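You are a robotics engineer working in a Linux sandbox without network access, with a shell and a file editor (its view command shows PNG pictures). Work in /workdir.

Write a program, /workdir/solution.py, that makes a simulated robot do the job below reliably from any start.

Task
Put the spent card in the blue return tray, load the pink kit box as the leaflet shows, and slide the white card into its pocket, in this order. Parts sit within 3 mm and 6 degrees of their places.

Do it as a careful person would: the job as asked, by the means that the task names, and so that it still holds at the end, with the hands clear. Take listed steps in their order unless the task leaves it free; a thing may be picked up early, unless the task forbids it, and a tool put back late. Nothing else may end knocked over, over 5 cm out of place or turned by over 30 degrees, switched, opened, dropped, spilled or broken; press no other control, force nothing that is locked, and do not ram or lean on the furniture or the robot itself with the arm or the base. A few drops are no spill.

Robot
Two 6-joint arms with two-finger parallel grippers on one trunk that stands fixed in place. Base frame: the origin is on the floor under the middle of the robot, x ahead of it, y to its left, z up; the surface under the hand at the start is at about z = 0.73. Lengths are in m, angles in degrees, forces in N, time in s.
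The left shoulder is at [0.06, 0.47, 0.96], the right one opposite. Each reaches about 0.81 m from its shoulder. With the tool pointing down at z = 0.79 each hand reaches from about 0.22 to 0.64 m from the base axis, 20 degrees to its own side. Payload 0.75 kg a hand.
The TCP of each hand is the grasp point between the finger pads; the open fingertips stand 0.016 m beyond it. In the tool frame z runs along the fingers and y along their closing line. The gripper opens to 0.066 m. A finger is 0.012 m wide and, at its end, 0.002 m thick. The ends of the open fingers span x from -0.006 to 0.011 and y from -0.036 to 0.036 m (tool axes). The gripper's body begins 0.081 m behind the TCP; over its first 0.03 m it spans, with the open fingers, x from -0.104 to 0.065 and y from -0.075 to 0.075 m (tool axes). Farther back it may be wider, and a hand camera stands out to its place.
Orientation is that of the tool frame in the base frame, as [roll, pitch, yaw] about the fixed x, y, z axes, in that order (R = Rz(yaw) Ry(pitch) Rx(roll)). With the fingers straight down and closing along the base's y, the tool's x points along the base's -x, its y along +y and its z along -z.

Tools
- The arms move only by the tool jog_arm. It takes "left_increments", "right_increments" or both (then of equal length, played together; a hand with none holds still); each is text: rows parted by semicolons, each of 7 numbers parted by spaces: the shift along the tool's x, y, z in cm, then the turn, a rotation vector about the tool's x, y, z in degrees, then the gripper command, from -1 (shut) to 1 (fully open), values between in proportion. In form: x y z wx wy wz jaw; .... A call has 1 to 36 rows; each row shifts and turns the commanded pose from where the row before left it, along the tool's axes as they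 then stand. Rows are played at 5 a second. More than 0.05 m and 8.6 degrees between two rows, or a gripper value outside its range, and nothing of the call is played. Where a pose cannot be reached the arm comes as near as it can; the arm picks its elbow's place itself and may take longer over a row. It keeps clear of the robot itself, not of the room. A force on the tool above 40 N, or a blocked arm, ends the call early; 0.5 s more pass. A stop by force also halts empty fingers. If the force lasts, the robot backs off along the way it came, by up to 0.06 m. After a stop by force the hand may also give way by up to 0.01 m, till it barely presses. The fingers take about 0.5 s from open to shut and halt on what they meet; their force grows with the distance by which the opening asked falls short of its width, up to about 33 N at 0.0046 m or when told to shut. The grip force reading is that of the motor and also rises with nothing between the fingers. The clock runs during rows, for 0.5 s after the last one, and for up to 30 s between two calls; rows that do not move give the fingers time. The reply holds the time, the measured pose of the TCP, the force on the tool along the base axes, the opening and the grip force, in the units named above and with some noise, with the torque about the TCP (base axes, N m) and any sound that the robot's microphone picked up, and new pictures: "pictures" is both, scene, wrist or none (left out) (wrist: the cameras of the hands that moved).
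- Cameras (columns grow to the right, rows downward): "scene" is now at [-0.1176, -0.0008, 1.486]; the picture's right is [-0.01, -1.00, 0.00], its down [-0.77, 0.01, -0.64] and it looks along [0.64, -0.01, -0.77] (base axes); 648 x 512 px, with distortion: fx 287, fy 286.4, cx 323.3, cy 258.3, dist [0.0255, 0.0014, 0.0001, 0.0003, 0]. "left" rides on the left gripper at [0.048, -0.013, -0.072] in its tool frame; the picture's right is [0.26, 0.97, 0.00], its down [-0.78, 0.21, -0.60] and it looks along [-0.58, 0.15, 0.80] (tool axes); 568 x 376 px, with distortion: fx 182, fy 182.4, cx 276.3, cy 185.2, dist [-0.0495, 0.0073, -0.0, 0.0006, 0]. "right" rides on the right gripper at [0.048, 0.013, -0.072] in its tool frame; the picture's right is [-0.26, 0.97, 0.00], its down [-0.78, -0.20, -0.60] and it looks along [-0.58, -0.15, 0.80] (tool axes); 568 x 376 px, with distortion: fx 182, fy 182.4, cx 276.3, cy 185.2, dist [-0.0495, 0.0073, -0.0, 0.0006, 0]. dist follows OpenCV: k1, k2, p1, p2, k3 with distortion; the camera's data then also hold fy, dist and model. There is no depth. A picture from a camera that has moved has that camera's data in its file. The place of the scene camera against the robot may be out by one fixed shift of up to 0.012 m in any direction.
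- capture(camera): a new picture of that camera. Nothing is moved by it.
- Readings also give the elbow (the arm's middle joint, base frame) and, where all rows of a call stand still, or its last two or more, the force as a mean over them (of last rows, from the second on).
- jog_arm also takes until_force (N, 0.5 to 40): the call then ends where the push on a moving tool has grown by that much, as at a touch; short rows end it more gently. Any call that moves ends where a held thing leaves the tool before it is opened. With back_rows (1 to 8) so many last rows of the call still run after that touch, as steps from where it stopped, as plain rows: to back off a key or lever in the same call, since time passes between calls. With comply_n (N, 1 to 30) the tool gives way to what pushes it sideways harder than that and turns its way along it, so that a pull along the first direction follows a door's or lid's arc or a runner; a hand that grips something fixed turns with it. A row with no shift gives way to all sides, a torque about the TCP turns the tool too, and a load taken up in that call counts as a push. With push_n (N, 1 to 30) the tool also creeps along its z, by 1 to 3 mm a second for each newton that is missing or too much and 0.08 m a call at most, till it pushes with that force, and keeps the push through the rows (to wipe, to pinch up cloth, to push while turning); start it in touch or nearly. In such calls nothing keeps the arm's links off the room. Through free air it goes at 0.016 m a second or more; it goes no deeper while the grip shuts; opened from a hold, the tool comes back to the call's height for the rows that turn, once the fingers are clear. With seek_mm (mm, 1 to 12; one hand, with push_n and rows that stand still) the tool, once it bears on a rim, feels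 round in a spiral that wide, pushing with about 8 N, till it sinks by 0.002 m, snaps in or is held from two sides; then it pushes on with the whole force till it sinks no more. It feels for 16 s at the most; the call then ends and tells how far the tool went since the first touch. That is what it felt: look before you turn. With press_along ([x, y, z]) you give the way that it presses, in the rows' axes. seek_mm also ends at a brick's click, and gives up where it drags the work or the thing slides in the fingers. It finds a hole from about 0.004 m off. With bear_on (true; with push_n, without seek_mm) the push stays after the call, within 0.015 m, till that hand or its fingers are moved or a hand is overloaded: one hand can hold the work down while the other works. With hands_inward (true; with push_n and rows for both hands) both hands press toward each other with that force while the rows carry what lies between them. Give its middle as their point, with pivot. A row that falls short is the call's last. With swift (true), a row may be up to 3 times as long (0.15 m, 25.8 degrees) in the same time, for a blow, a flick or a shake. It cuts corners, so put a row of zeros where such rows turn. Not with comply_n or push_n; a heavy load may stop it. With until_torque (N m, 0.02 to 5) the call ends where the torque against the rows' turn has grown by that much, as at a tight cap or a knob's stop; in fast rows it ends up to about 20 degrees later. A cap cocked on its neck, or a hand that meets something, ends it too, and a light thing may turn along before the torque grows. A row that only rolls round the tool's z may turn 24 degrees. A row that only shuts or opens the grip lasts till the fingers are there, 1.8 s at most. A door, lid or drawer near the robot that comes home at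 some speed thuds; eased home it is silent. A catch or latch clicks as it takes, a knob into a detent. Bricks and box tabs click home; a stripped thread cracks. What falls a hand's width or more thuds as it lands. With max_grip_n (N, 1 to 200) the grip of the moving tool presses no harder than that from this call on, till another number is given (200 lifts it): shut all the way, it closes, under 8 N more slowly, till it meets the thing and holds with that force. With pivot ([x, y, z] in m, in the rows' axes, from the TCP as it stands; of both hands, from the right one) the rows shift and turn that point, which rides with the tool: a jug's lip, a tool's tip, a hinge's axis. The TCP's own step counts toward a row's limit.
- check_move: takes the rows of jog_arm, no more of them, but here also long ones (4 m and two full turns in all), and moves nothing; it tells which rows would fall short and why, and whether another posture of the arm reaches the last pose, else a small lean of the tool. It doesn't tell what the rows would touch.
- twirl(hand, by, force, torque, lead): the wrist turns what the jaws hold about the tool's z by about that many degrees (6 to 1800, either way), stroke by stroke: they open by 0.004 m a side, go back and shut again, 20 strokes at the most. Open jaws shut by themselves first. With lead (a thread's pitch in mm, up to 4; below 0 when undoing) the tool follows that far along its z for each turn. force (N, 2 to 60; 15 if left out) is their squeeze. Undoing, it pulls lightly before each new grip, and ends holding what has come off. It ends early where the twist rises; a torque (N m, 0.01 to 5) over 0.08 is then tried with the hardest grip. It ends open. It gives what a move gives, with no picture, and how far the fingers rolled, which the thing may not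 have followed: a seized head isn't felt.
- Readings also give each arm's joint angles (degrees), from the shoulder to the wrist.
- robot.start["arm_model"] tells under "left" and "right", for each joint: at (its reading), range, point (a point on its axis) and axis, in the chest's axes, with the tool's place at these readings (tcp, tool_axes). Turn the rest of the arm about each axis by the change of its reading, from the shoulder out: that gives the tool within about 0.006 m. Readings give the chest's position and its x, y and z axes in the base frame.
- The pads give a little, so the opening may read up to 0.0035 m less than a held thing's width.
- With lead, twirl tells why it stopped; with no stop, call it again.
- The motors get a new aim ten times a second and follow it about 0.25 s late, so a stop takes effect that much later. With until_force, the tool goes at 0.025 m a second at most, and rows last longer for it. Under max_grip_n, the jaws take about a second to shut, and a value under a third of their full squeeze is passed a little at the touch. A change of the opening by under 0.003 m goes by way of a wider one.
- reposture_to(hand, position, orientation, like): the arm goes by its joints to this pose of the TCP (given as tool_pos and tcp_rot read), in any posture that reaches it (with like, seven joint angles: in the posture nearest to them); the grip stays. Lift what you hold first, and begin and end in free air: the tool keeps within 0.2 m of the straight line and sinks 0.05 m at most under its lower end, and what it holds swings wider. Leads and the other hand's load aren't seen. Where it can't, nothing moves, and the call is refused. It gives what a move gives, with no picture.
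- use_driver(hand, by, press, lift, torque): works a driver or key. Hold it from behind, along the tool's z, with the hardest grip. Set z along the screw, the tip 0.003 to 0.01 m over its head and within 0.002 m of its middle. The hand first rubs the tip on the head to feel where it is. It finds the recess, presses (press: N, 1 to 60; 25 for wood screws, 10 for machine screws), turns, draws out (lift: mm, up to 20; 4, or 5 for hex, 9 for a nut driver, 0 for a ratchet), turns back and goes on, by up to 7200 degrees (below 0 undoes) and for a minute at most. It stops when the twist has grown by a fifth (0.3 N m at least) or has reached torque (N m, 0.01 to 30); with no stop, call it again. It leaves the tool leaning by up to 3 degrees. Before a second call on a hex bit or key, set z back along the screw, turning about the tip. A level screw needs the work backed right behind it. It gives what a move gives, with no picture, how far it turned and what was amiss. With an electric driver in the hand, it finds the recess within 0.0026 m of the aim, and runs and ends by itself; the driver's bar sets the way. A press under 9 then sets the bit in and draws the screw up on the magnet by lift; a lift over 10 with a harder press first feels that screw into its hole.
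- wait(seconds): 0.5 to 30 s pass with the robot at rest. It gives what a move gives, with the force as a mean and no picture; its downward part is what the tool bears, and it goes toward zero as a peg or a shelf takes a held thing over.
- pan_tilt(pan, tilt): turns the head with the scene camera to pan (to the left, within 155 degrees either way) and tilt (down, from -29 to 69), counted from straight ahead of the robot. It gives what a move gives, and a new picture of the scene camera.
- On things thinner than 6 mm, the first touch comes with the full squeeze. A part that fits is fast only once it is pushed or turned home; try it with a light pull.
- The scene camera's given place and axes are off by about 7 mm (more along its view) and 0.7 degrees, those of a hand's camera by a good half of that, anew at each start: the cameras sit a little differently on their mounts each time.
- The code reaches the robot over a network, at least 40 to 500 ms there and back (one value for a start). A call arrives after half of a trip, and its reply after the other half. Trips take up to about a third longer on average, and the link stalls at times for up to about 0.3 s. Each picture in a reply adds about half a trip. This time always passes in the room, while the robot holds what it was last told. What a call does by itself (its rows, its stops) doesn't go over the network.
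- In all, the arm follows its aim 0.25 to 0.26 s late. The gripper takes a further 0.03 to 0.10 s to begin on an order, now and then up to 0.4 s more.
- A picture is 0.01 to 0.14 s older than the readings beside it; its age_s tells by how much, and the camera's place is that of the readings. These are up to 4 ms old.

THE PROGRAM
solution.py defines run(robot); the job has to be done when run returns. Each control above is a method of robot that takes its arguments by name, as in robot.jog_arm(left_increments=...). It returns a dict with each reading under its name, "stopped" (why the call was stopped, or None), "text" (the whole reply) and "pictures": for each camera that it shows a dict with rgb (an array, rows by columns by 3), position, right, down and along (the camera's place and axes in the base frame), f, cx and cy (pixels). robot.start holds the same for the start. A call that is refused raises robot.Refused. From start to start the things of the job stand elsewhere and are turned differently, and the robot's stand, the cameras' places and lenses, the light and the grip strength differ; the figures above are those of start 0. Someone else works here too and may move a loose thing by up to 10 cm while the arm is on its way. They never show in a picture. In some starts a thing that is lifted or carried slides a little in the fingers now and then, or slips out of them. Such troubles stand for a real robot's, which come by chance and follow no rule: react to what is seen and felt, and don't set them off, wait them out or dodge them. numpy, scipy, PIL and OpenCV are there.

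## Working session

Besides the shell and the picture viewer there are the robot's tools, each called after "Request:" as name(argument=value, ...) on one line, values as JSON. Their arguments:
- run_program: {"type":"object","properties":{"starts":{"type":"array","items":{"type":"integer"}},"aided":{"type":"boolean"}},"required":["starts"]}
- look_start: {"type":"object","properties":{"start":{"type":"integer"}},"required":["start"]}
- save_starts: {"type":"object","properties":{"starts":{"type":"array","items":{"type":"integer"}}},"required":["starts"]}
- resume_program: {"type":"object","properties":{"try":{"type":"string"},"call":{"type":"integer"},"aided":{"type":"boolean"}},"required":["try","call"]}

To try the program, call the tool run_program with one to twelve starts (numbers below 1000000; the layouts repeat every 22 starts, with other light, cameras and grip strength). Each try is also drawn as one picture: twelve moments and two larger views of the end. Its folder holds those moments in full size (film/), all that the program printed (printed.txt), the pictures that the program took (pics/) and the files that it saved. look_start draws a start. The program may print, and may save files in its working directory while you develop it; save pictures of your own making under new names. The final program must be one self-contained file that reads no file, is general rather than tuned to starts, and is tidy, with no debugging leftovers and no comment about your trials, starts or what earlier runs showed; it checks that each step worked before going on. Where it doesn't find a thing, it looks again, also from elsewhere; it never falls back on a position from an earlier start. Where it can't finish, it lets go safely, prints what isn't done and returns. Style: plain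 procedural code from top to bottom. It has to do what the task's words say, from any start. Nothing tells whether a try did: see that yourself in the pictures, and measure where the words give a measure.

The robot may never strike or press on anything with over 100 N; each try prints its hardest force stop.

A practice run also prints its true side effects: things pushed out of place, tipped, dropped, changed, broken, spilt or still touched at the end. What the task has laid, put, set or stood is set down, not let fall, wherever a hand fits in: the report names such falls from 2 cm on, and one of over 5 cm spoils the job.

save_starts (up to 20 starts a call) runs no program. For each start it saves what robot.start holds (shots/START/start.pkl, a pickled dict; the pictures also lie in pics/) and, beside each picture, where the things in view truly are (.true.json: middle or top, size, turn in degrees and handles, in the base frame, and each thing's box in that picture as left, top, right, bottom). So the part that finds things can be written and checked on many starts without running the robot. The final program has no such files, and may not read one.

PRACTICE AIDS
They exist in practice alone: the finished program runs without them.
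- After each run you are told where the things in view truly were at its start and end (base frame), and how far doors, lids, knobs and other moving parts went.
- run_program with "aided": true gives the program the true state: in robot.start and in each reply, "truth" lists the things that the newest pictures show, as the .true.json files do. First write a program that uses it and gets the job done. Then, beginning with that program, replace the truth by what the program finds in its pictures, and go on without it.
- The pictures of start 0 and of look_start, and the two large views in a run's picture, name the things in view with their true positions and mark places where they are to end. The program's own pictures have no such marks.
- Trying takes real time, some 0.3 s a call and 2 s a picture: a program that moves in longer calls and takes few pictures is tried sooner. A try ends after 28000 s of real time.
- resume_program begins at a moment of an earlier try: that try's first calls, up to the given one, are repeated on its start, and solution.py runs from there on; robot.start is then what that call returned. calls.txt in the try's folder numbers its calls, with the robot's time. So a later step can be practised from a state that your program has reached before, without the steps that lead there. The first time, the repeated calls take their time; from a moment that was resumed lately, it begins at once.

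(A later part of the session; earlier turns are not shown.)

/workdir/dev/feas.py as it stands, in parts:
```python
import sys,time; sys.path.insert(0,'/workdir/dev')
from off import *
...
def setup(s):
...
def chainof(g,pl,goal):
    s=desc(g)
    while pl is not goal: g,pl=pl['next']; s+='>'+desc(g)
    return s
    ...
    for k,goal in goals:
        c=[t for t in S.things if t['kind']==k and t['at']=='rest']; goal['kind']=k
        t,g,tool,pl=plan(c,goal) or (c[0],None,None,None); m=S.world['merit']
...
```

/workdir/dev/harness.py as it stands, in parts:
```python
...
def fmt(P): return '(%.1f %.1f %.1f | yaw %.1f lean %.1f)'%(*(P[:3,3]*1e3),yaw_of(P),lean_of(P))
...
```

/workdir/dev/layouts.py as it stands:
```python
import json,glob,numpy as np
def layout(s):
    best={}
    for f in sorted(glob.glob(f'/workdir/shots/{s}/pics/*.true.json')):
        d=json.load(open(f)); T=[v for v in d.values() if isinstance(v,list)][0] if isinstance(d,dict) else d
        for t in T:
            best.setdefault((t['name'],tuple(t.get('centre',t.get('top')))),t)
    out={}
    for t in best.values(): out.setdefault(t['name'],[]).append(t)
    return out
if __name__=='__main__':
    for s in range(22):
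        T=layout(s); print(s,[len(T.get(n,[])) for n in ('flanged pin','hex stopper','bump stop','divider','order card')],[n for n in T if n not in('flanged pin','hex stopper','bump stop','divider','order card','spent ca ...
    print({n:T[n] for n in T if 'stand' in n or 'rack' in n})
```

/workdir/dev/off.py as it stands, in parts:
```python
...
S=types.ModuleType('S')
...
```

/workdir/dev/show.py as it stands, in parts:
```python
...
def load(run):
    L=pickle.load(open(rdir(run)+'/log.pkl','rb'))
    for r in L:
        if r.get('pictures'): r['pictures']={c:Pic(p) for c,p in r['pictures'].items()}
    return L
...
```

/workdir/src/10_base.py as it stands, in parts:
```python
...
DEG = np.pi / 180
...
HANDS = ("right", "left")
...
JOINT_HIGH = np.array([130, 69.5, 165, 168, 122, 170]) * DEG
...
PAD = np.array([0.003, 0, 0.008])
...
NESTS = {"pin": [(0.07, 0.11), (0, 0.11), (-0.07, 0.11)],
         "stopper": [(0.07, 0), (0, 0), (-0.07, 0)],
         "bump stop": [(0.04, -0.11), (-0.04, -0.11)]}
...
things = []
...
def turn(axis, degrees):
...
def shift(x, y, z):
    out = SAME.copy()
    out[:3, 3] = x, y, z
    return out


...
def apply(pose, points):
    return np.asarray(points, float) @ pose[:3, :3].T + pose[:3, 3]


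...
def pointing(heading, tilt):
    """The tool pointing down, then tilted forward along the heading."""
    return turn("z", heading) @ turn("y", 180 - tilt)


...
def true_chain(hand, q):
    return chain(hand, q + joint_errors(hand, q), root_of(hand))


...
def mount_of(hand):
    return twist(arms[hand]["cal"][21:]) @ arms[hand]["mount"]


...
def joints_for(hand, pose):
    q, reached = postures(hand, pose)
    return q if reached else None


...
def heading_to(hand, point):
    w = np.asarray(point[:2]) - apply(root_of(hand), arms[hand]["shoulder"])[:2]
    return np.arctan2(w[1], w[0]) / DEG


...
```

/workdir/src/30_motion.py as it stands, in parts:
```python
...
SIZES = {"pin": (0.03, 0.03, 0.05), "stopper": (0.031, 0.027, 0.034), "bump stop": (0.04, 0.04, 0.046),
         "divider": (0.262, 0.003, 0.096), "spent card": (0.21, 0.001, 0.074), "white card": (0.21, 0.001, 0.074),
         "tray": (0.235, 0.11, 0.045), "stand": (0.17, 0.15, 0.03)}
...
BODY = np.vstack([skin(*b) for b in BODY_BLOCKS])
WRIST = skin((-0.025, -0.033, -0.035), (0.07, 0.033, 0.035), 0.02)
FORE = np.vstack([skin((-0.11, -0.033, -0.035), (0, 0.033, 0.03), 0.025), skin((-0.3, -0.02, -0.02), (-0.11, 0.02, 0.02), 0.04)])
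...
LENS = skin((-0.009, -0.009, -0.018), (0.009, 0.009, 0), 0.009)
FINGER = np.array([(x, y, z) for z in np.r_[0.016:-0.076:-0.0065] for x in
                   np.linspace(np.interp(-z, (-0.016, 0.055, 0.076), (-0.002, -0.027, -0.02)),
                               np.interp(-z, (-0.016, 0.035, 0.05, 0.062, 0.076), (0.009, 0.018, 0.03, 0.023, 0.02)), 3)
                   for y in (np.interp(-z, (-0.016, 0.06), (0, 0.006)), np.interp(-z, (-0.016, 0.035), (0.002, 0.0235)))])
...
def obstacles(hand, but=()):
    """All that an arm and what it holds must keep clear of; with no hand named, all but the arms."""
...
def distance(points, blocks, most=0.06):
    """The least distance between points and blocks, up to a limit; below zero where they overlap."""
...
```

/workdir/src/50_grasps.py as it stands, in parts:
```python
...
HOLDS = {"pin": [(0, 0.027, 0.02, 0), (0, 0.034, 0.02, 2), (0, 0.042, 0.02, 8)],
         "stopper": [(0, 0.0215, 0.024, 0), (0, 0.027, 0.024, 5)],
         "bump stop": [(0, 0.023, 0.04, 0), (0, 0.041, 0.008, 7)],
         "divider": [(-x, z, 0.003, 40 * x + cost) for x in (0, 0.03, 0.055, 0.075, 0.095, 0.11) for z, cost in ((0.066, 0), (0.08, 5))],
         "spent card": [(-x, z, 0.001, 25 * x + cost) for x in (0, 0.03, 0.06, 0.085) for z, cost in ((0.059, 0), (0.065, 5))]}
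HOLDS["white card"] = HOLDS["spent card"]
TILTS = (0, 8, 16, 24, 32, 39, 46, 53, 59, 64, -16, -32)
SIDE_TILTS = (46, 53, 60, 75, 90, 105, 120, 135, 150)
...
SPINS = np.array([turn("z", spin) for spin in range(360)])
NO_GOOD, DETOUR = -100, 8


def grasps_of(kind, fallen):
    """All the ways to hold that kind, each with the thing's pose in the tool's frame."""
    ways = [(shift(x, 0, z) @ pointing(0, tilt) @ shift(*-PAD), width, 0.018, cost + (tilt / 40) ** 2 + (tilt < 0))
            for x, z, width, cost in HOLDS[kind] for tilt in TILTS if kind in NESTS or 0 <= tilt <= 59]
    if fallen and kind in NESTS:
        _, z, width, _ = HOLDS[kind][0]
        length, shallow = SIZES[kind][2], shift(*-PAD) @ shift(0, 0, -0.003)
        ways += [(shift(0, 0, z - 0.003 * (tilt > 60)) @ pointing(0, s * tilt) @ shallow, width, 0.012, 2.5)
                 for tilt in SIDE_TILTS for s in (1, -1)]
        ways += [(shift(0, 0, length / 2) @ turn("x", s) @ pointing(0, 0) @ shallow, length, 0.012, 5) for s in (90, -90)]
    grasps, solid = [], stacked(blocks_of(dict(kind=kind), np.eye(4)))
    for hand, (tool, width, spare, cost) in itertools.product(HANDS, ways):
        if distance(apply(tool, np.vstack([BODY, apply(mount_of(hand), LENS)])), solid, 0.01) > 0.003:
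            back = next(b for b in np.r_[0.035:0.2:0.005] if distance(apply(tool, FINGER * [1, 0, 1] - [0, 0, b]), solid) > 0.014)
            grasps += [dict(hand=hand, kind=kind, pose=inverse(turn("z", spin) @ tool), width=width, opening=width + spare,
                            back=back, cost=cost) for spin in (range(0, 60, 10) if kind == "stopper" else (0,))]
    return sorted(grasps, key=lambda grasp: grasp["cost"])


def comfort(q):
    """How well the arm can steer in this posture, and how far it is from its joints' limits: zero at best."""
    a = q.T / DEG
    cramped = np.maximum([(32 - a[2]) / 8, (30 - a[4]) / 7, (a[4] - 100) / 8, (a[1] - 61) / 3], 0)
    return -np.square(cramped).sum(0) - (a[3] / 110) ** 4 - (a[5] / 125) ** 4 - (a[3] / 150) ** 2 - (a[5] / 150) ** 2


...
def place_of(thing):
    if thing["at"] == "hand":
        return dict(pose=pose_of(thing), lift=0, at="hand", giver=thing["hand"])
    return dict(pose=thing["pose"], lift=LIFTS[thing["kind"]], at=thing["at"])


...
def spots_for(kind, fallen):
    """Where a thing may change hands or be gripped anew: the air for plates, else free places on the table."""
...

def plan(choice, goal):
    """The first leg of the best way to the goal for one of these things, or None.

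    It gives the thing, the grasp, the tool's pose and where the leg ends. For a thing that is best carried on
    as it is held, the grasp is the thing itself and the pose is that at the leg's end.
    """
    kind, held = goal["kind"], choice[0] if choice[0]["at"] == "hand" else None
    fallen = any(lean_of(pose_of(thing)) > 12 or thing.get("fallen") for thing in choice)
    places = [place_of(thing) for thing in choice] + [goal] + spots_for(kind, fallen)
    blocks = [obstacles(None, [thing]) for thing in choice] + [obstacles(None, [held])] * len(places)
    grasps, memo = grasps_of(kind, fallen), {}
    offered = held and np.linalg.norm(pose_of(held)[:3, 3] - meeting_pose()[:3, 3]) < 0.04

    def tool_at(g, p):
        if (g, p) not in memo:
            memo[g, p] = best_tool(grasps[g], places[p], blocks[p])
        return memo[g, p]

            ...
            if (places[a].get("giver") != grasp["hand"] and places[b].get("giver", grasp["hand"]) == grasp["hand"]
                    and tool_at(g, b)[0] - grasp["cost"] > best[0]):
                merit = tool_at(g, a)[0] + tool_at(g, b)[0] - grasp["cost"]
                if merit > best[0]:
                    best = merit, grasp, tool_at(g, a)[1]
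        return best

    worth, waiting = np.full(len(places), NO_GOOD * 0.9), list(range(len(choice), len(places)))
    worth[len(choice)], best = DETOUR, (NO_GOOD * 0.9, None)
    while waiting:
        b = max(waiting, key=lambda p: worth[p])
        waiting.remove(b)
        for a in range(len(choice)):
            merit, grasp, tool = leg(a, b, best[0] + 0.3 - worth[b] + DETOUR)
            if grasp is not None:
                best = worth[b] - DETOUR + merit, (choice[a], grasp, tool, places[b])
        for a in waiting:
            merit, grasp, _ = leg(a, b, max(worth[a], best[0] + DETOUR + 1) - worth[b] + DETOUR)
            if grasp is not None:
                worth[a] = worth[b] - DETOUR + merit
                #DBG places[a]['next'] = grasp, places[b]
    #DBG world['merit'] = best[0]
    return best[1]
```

```bash
cd /workdir && python3 - <<'EOF'
p='/workdir/src/50_grasps.py'; s=open(p).read()
s=s.replace('''    places = [place_of(thing) for thing in choice] + [goal] + spots_for(kind, fallen)
''','''    goals = [dict(goal, pose=shift(0, 0, short) @ goal["pose"], lift=goal["lift"] - short, short=short) for short in SHORT[kind]]
    places = [place_of(thing) for thing in choice] + goals + spots_for(kind, fallen)
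''')
s=s.replace('''    worth[len(choice)], best = DETOUR, (NO_GOOD * 0.9, None)
''','''    worth[len(choice):][:len(goals)], best = DETOUR - SHORT_COST * np.arange(len(goals)), (NO_GOOD * 0.9, None)
''')
s=s.replace("        for a in waiting:\n","        for a in (p for p in waiting if places[p][\"at\"] != \"goal\"):\n")
s=s.replace('NO_GOOD, DETOUR = -100, 8\n','''# Where the hand does not fit in, a thing that has entered its place is let go this much short of the bottom.
SHORT = {"pin": (0, 0.006), "stopper": (0, 0.004), "bump stop": (0, 0.006), "divider": (0, 0.008, 0.016),
         "white card": (0, 0.012), "spent card": (0,)}
NO_GOOD, DETOUR, SHORT_COST = -100, 8, 3
''')
open(p,'w').write(s)
p='dev/feas.py'; s=open(p).read()
s=s.replace("while pl is not goal:","while pl['at']!='goal':").replace("    return s\n","    return s+('s%d'%round(pl['short']*1e3) if pl['short'] else '')\n")
s=s.replace("        c=[t for t in S.things","        if os.environ.get('K') and k not in os.environ['K']:\n            [t for t in S.things if t['kind']==k and t['at']=='rest'][0].update(at='goal',pose=goal['pose']); continue\n        c=[t for t in S.things").replace("import sys,time","import os,sys,time")
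open(p,'w').write(s)
EOF
export OPENBLAS_NUM_THREADS=1 OMP_NUM_THREADS=1; (python3 dev/feas.py 18 19 2 > tmp/f1.txt 2>&1 &); K="divider white card" timeout 500 python3 dev/feas.py 0 1 3 4 5 6 7 8 9 10 11 12 13 14 15 16 17 20 21 > tmp/f2.txt 2>&1; sleep 40; cat tmp/f1.txt tmp/f2.txt; python3 - <<'EOF'
import sys; sys.path.insert(0,'/workdir/dev')
from feas import *
setup(19)
for t in S.things:
    if t['kind'] in('white card','divider'): print(t['kind'],fmt(t['pose']))
EOF
```

```text
18 [0.62 0.05] R24^59@60(8) R16^27>L46^34s6(17) R0^27>L39^27(10) R24^27>L0^27(10) L53^21(12) R0^22>L32^21(12) R32^22>L-16^22(16) R46^41s6(23) R24^41(11) L46^80@95s16(30) L39^66@0(3) L0^59@60(2) 71s
19 [0.62 0.  ] R8^59@85(4) R0^27>L46^42s6(29) R0^27>L32^27(11) R32^27>L-16^27(17) FAIL R46^22(5) R32^27s4(17) R32^41(10) R16^23(6) L24^66@95>R32^66@75s16(24) L32^66@75s16(13) FAIL 65s
2 [ 0.57 -0.05] R0^59@30(2) R0^27>L39^34s6(21) R46^27(4) R-32^34s6(11) R39^21(5) R24^21(4) R8^22(2) R16^23s6(4) R0^23(2) L16^66@110>R24^80@95(22) L32^80@95s8(17) L8^59@85(3) 13s
0 [0.57 0.  ] L16^66@110>R24^80@95(24) L16^66@95s8(9) L0^59@60(2) 7s
1 [0.52 0.05] L24^80@95(11) L16^66@0(0) L0^59@0(0) 7s
3 [0.52 0.05] L24^80@95(12) L16^66@0(0) L0^59@0(0) 6s
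4 [0.57 0.  ] L16^66@110>R24^80@95(22) L16^66@95s8(7) L0^59@60(2) 5s
5 [0.57 0.05] L39^80@95s16(19) L16^66@55(3) L0^59@0(0) 12s
6 [ 0.52 -0.05] L16^66@110>R24^80@95(22) L24^66@75s8(10) L0^59@60(2) 19s
7 [0.52 0.05] L46^80@0(12) L16^66@0(1) L0^59@0(0) 11s
8 [ 0.52 -0.05] L24^66@95>R24^80@95(23) L39^66@0(5) L8^59@30(2) 10s
9 [0.52 0.05] L46^80@0(11) L16^66@0(1) L0^59@0(0) 11s
10 [0.52 0.  ] L16^66@110>R24^80@95(22) L16^66@55(3) L0^59@30(1) 12s
11 [0.52 0.05] L46^80@0(16) L8^66@30(1) L0^59@0(0) 11s
12 [0.57 0.  ] L16^66@110>R24^80@95(23) L16^66@95s8(9) L0^59@60(2) 17s
13 [0.57 0.  ] L24^66@95>R24^80@95(22) L39^66@0(7) L0^59@60(2) 3s
14 [0.57 0.  ] L16^66@110>R24^80@95(23) L39^66@0(6) L0^59@60(2) 3s
15 [0.57 0.  ] L16^66@110>R24^80@95(22) L39^66@0(5) L0^59@60(2) 3s
16 [0.52 0.1 ] L32^66@0(2) L8^66@0(0) L0^59@0(0) 1s
17 [0.57 0.  ] L16^66@110>R24^80@95(23) L16^66@95s8(8) L0^59@60(2) 4s
20 [0.52 0.05] L24^80@95(16) L16^66@0(0) L0^59@0(0) 4s
21 [0.57 0.  ] L24^66@95>R24^80@95(22) L39^66@0(5) L0^59@60(2) 2s
divider (6.0 356.0 8.0 | yaw 5.0 lean 0.0)
divider (10.0 307.0 8.0 | yaw 5.0 lean 0.0)
white card (15.0 256.0 8.0 | yaw 5.0 lean 0.0)
```

```bash
cd /workdir && python3 - <<'EOF'
import sys; sys.path.insert(0,'/workdir/dev')
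from feas import *
setup(19); S.things[:]=[t for t in S.things if t['kind'] not in('spent card',)]
bl=obstacles(None); h='right'
def parts(q,w):
    tool,fr=true_chain(h,q); f=FINGER+[0,w/2,0]
    return [round(distance(p,bl)*1e3,1) for p in (apply(tool,np.vstack([f,f*[1,-1,1]])),apply(tool,BODY),apply(tool@mount_of(h),LENS),apply(fr[4],WRIST),apply(fr[3],FORE))]
for z in (0.0215,0.027,0.031):
  for tilt in (56,59,62,65):
    for dh in (-8,0,8):
        tool=shift(.07,0,.097+z)@pointing(heading_to(h,(.07,0))+dh,tilt)@shift(*-PAD)
        q=joints_for(h,tool); q2=joints_for(h,shift(0,0,.02)@tool)
        if q is not None: print(z,tilt,dh,(q/DEG).round(),parts(q,.042),'%.0f'%comfort(q),q2 is not None)
EOF
```

```text
(no output)
```

```bash
cd /workdir && python3 - <<'EOF'
import sys; sys.path.insert(0,'/workdir/dev')
from feas import *
import pickle
st=pickle.load(open('shots/19/start.pkl','rb'))
m=st['arm_model']['right']; print([(j['at'],j['range']) for j in m['joints']] if 'joints' in m else m)
print(st['chest position'], layout(19)['spent card'],layout(19)['kit box'])
setup(19); S.things[:]=[t for t in S.things if t['kind'] not in('spent card',)]
S.JOINT_HIGH[1]=80*DEG
bl=obstacles(None); h='right'
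def parts(q,w):
    tool,fr=true_chain(h,q); f=FINGER+[0,w/2,0]
    return [round(distance(p,bl)*1e3,1) for p in (apply(tool,np.vstack([f,f*[1,-1,1]])),apply(tool,BODY),apply(tool@mount_of(h),LENS),apply(fr[4],WRIST),apply(fr[3],FORE))]
for z in (0.0215,0.031,0.035):
  for tilt in (62,65,68,71):
    for dh in (0,):
        tool=shift(.07,0,.097+z)@pointing(heading_to(h,(.07,0))+dh,tilt)@shift(*-PAD)
        q=joints_for(h,tool); q2=joints_for(h,shift(0,0,.02)@tool)
        if q is not None: print(z,tilt,dh,(q/DEG).round(1),parts(q,.042),'%.0f'%comfort(q),q2 is not None)
EOF
```

```text
{'at': [49.42, 2.62, 0.0, 72.86, -0.01, 105.1, 49.3], 'range': [[-175.0, 175.0], [-104.0, 70.0], [0.0, 0.0], [2.0, 178.0], [-175.0, 175.0], [-105.0, 126.0], [-175.0, 175.0]], 'point': [[0.06, -0.47, -0.0481], [0.06, -0.47, 0.0], [0.06, -0.47, 0.0], [0.1076, -0.4144, 0.297], [0.2336, -0.2674, 0.3471], [0.2965, -0.1938, 0.3722], [0.2959, -0.1947, 0.2675]], 'axis': [[0.0, 0.0, 1.0], [-0.7595, 0.6505, 0.0], [0.0, 0.0, 0.0], [-0.7595, 0.6505, 0.0], [0.6297, 0.7352, 0.2508], [-0.7595, 0.6506, -0.0002], [-0.0064, -0.0077, -1.0]], 'slides': [False, False, False, False, False, False, False], 'tcp': [0.2953, -0.1954, 0.1725], 'tool_axes': [[-1.0, -0.0012, 0.0056], [-0.0012, 1.0, -0.0077], [-0.0056, -0.0077, -1.0]]}
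[0.0001, 0.0001, 0.96] [{'name': 'spent card', 'centre': [0.468, 0.0, 0.907], 'size': [0.21, 0.001, 0.074], 'yaw': -90.0, 'tilt': 2, 'foot_top_z': [0.87, 0.944], 'box': [178, 198, 269, 244]}] [{'name': 'kit box', 'centre': [0.614, 0.0, 0.844], 'size': [0.396, 0.308, 0.148], 'yaw': -90.0, 'tilt': 0, 'foot_top_z': [0.77, 0.917], 'box': [92, 173, 316, 308]}]
0.0215 62 0 [36.7 75.6 19.9  0.  22.6  0. ] [np.float64(3.8), np.float64(31.0), np.float64(-2.7), np.float64(14.0), np.float64(1.0)] -27 True
0.0215 65 0 [36.7 72.5 28.  -0.  14.5  0. ] [np.float64(4.1), np.float64(25.9), np.float64(-8.5), np.float64(3.3), np.float64(-4.4)] -20 True
0.0215 68 0 [36.7 71.2 32.6 -0.   8.2  0. ] [np.float64(4.3), np.float64(20.9), np.float64(-14.2), np.float64(0.5), np.float64(-4.5)] -21 True
0.031 62 0 [36.7 74.5 20.1  0.  23.3  0. ] [np.float64(13.3), np.float64(40.5), np.float64(6.8), np.float64(22.9), np.float64(9.9)] -23 True
0.031 65 0 [36.7 71.4 28.3 -0.  15.3  0. ] [np.float64(13.6), np.float64(35.4), np.float64(1.0), np.float64(10.8), np.float64(4.4)] -17 True
0.031 68 0 [36.7 70.  33.  -0.   8.9  0. ] [np.float64(13.8), np.float64(30.4), np.float64(-4.7), np.float64(0.5), np.float64(-2.6)] -18 True
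0.035 62 0 [36.7 74.2 20.1  0.  23.7  0. ] [np.float64(17.3), np.float64(44.5), np.float64(10.8), np.float64(26.1), np.float64(13.5)] -22 True
0.035 65 0 [36.7 71.  28.4 -0.  15.6  0. ] [np.float64(17.6), np.float64(39.4), np.float64(5.0), np.float64(14.7), np.float64(8.1)] -16 True
0.035 68 0 [36.7 69.6 33.1 -0.   9.3  0. ] [np.float64(17.8), np.float64(34.4), np.float64(-0.7), np.float64(2.6), np.float64(1.2)] -17 True
```

```bash
cd /workdir && python3 - <<'EOF'
p='/workdir/src/50_grasps.py'; s=open(p).read()
s=s.replace('''    goals = [dict(goal, pose=shift(0, 0, short) @ goal["pose"], lift=goal["lift"] - short, short=short) for short in SHORT[kind]]
''','''    goals = ends_at(goal)
''')
s=s.replace('''    worth[len(choice):][:len(goals)], best = DETOUR - SHORT_COST * np.arange(len(goals)), (NO_GOOD * 0.9, None)
''','''    worth[len(choice):][:len(goals)], best = [DETOUR - end["cost"] for end in goals], (NO_GOOD * 0.9, None)
''')
s=s.replace("NO_GOOD, DETOUR, SHORT_COST = -100, 8, 3","NO_GOOD, DETOUR = -100, 8")
s=s.replace('''def plan(choice, goal):''','''def ends_at(goal):
    """The poses in which a thing may be let go at the goal. At the end of its reach, a hand may lean a part its way."""
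    ends = [dict(goal, pose=shift(0, 0, short) @ goal["pose"], lift=goal["lift"] - short, short=short, cost=3 * k)
            for k, short in enumerate(SHORT[goal["kind"]])]
    for hand in HANDS * (goal["kind"] in NESTS):
        heading = turn("z", heading_to(hand, goal["pose"][:3, 3]))
        ends.append(dict(ends[1], pose=ends[1]["pose"] @ heading @ turn("y", -7) @ heading.T, giver=hand, cost=10))
    return ends


def plan(choice, goal):''')
s=s.replace('''            for x, z, width, cost in HOLDS[kind] for tilt in TILTS if kind in NESTS or 0 <= tilt <= 59]
    if fallen and kind in NESTS:
        _, z, width, _ = HOLDS[kind][0]
        length, shallow = SIZES[kind][2], shift(*-PAD) @ shift(0, 0, -0.003)
''','''            for x, z, width, cost in HOLDS[kind] for tilt in TILTS if kind in NESTS or tilt >= 0]
    shallow = shift(*-PAD) @ shift(0, 0, -0.0035)
    if kind in NESTS:
        _, z, width, cost = HOLDS[kind][-1]
        ways += [(shift(0, 0, z) @ pointing(0, tilt) @ shallow, width, 0.018, cost + 6) for tilt in (50, 54, 57, 60)]
    if fallen and kind in NESTS:
        (_, z, width, _), length = HOLDS[kind][0], SIZES[kind][2]
''')
s=s.replace("TILTS = (0, 8, 16, 24, 32, 39, 46, 53, 59, 64, -16, -32)","TILTS = (0, 8, 16, 24, 32, 39, 46, 53, 59, 65, 72, -16, -32)")
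s=s.replace("for x in (0, 0.03, 0.06, 0.085) for z","for x in (0, 0.03, 0.06, 0.08, 0.095) for z")
open(p,'w').write(s)
p='dev/feas.py'; s=open(p).read()
s=s.replace("if pl['short'] else '')\n","if pl['short'] else '')+'l'*('giver' in pl)\n")
open(p,'w').write(s)
EOF
export OPENBLAS_NUM_THREADS=1 OMP_NUM_THREADS=1; (python3 dev/feas.py 18 > tmp/f1.txt 2>&1 &); timeout 500 python3 dev/feas.py 19 > tmp/f2.txt 2>&1; sleep 5; cat tmp/f1.txt tmp/f2.txt
```

```text
18 [0.62 0.05] R16^59@95(7) R16^27>L46^34s6(17) R0^27>L39^27(10) R24^27>L0^27(10) L53^21(12) R0^22>L32^21(12) R32^22>L-16^22(16) R46^41s6(23) R24^41(11) L46^80@95s16(30) L39^66@0(3) L0^59@60(2) 32s
19 [0.62 0.  ] R8^59@80(4) R0^27>L46^42s6(29) R0^27>L32^27(11) R32^27>L-16^27(17) FAIL R46^22(5) R32^27s4(17) R32^41(10) R16^23(6) L24^66@95>R32^66@75s16(24) L32^66@75s16(13) FAIL 32s
```

```bash
cd /workdir && ls -la . src dev tmp/src_v1 && wc -l src/* && cat build.sh
```

```text
.:
total 136
drwxr-xr-x 10 agent agent  4096 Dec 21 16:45 .
drwxr-xr-x 22 root  root   4096 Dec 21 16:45 ..
drwxr-xr-x  2 agent agent  4096 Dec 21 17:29 __pycache__
-rwxr-xr-x  1 agent agent   318 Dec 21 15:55 build.sh
drwxr-xr-x  2 agent agent  4096 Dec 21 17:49 dev
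-rw-r--r--  1 agent agent   449 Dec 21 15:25 montage.py
drwxr-xr-x  2 agent agent  4096 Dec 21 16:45 pics
-rwxr-xr-x  1 agent agent   228 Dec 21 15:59 pr.sh
drwxr-xr-x 28 agent agent  4096 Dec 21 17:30 runs
drwxr-xr-x 26 agent agent  4096 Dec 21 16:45 shots
-rw-r--r--  1 agent agent 78116 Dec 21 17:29 solution.py
drwxr-xr-x  2 agent agent  4096 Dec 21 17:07 src
drwxr-xr-x  3 agent agent  4096 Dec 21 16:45 start0
drwxr-xr-x  3 agent agent  4096 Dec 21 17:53 tmp

dev:
total 136
drwxr-xr-x  2 agent agent 4096 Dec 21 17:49 .
drwxr-xr-x 10 agent agent 4096 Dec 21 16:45 ..
-rw-r--r--  1 agent agent 1848 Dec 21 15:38 ba.py
-rw-r--r--  1 agent agent  899 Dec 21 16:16 cmds.py
-rw-r--r--  1 agent agent 1634 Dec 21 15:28 e1.py
-rw-r--r--  1 agent agent 1332 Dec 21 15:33 e2.py
-rw-r--r--  1 agent agent  600 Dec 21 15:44 e3.py
-rw-r--r--  1 agent agent 3009 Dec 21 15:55 e4.py
-rw-r--r--  1 agent agent 1832 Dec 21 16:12 e5.py
-rw-r--r--  1 agent agent  730 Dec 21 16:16 e6.py
-rw-r--r--  1 agent agent  780 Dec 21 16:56 e7.py
-rw-r--r--  1 agent agent  413 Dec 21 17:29 e8.py
-rw-r--r--  1 agent agent 5900 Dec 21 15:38 edge.py
-rw-r--r--  1 agent agent 2343 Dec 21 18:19 feas.py
-rw-r--r--  1 agent agent 3607 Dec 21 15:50 fing.py
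-rw-r--r--  1 agent agent 2006 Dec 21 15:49 grip.py
-rw-r--r--  1 agent agent 2788 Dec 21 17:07 harness.py
-rw-r--r--  1 agent agent 1285 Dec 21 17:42 inhand.py
-rw-r--r--  1 agent agent 1861 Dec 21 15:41 kfit.py
-rw-r--r--  1 agent agent 1544 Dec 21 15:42 kfit2.py
-rw-r--r--  1 agent agent 3539 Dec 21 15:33 kin.py
-rw-r--r--  1 agent agent  916 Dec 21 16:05 layouts.py
-rw-r--r--  1 agent agent 3026 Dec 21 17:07 off.py
-rw-r--r--  1 agent agent 1319 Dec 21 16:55 plot.py
-rw-r--r--  1 agent agent  969 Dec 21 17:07 show.py
-rw-r--r--  1 agent agent 1074 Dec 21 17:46 slides.py
-rw-r--r--  1 agent agent  859 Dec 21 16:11 t1.py
-rw-r--r--  1 agent agent 1343 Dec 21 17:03 t2.py
-rw-r--r--  1 agent agent  558 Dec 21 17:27 t3.py
-rw-r--r--  1 agent agent 1148 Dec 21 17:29 t4.py
-rw-r--r--  1 agent agent 1232 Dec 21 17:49 t5.py
-rw-r--r--  1 agent agent 1091 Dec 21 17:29 track.py
-rw-r--r--  1 agent agent 1662 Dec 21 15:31 vis.py

src:
total 100
drwxr-xr-x  2 agent agent  4096 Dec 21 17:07 .
drwxr-xr-x 10 agent agent  4096 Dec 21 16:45 ..
-rw-r--r--  1 agent agent  8014 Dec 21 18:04 10_base.py
-rw-r--r--  1 agent agent 18558 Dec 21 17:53 20_edges.py
-rw-r--r--  1 agent agent 16090 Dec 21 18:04 30_motion.py
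-rw-r--r--  1 agent agent  6735 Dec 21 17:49 40_find.py
-rw-r--r--  1 agent agent  9687 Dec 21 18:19 50_grasps.py
-rw-r--r--  1 agent agent  9782 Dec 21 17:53 55_survey.py
-rw-r--r--  1 agent agent  9393 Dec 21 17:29 60_steps.py
-rw-r--r--  1 agent agent  2481 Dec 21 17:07 70_run.py

tmp/src_v1:
total 96
drwxr-xr-x 2 agent agent  4096 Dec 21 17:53 .
drwxr-xr-x 3 agent agent  4096 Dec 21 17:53 ..
-rw-r--r-- 1 agent agent  7738 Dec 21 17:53 10_base.py
-rw-r--r-- 1 agent agent 18492 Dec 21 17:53 20_edges.py
-rw-r--r-- 1 agent agent 14724 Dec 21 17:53 30_motion.py
-rw-r--r-- 1 agent agent  6735 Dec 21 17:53 40_find.py
-rw-r--r-- 1 agent agent  5563 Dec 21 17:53 50_grasps.py
-rw-r--r-- 1 agent agent 10051 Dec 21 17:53 55_survey.py
-rw-r--r-- 1 agent agent  9393 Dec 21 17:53 60_steps.py
-rw-r--r-- 1 agent agent  2481 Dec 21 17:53 70_run.py
  232 src/10_base.py
  363 src/20_edges.py
  372 src/30_motion.py
  118 src/40_find.py
  168 src/50_grasps.py
  182 src/55_survey.py
  199 src/60_steps.py
   59 src/70_run.py
 1693 total
#!/bin/bash
# build.sh            -> final program;  build.sh dev [experiment] -> with logging harness
cd /workdir
if [ "$1" = dev ]; then cat src/*.py $2 dev/harness.py | sed 's/#DBG //' > solution.py; else cat src/*.py | grep -v '#DBG ' > solution.py; fi
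python3 -m py_compile solution.py && wc -l solution.py; date
```

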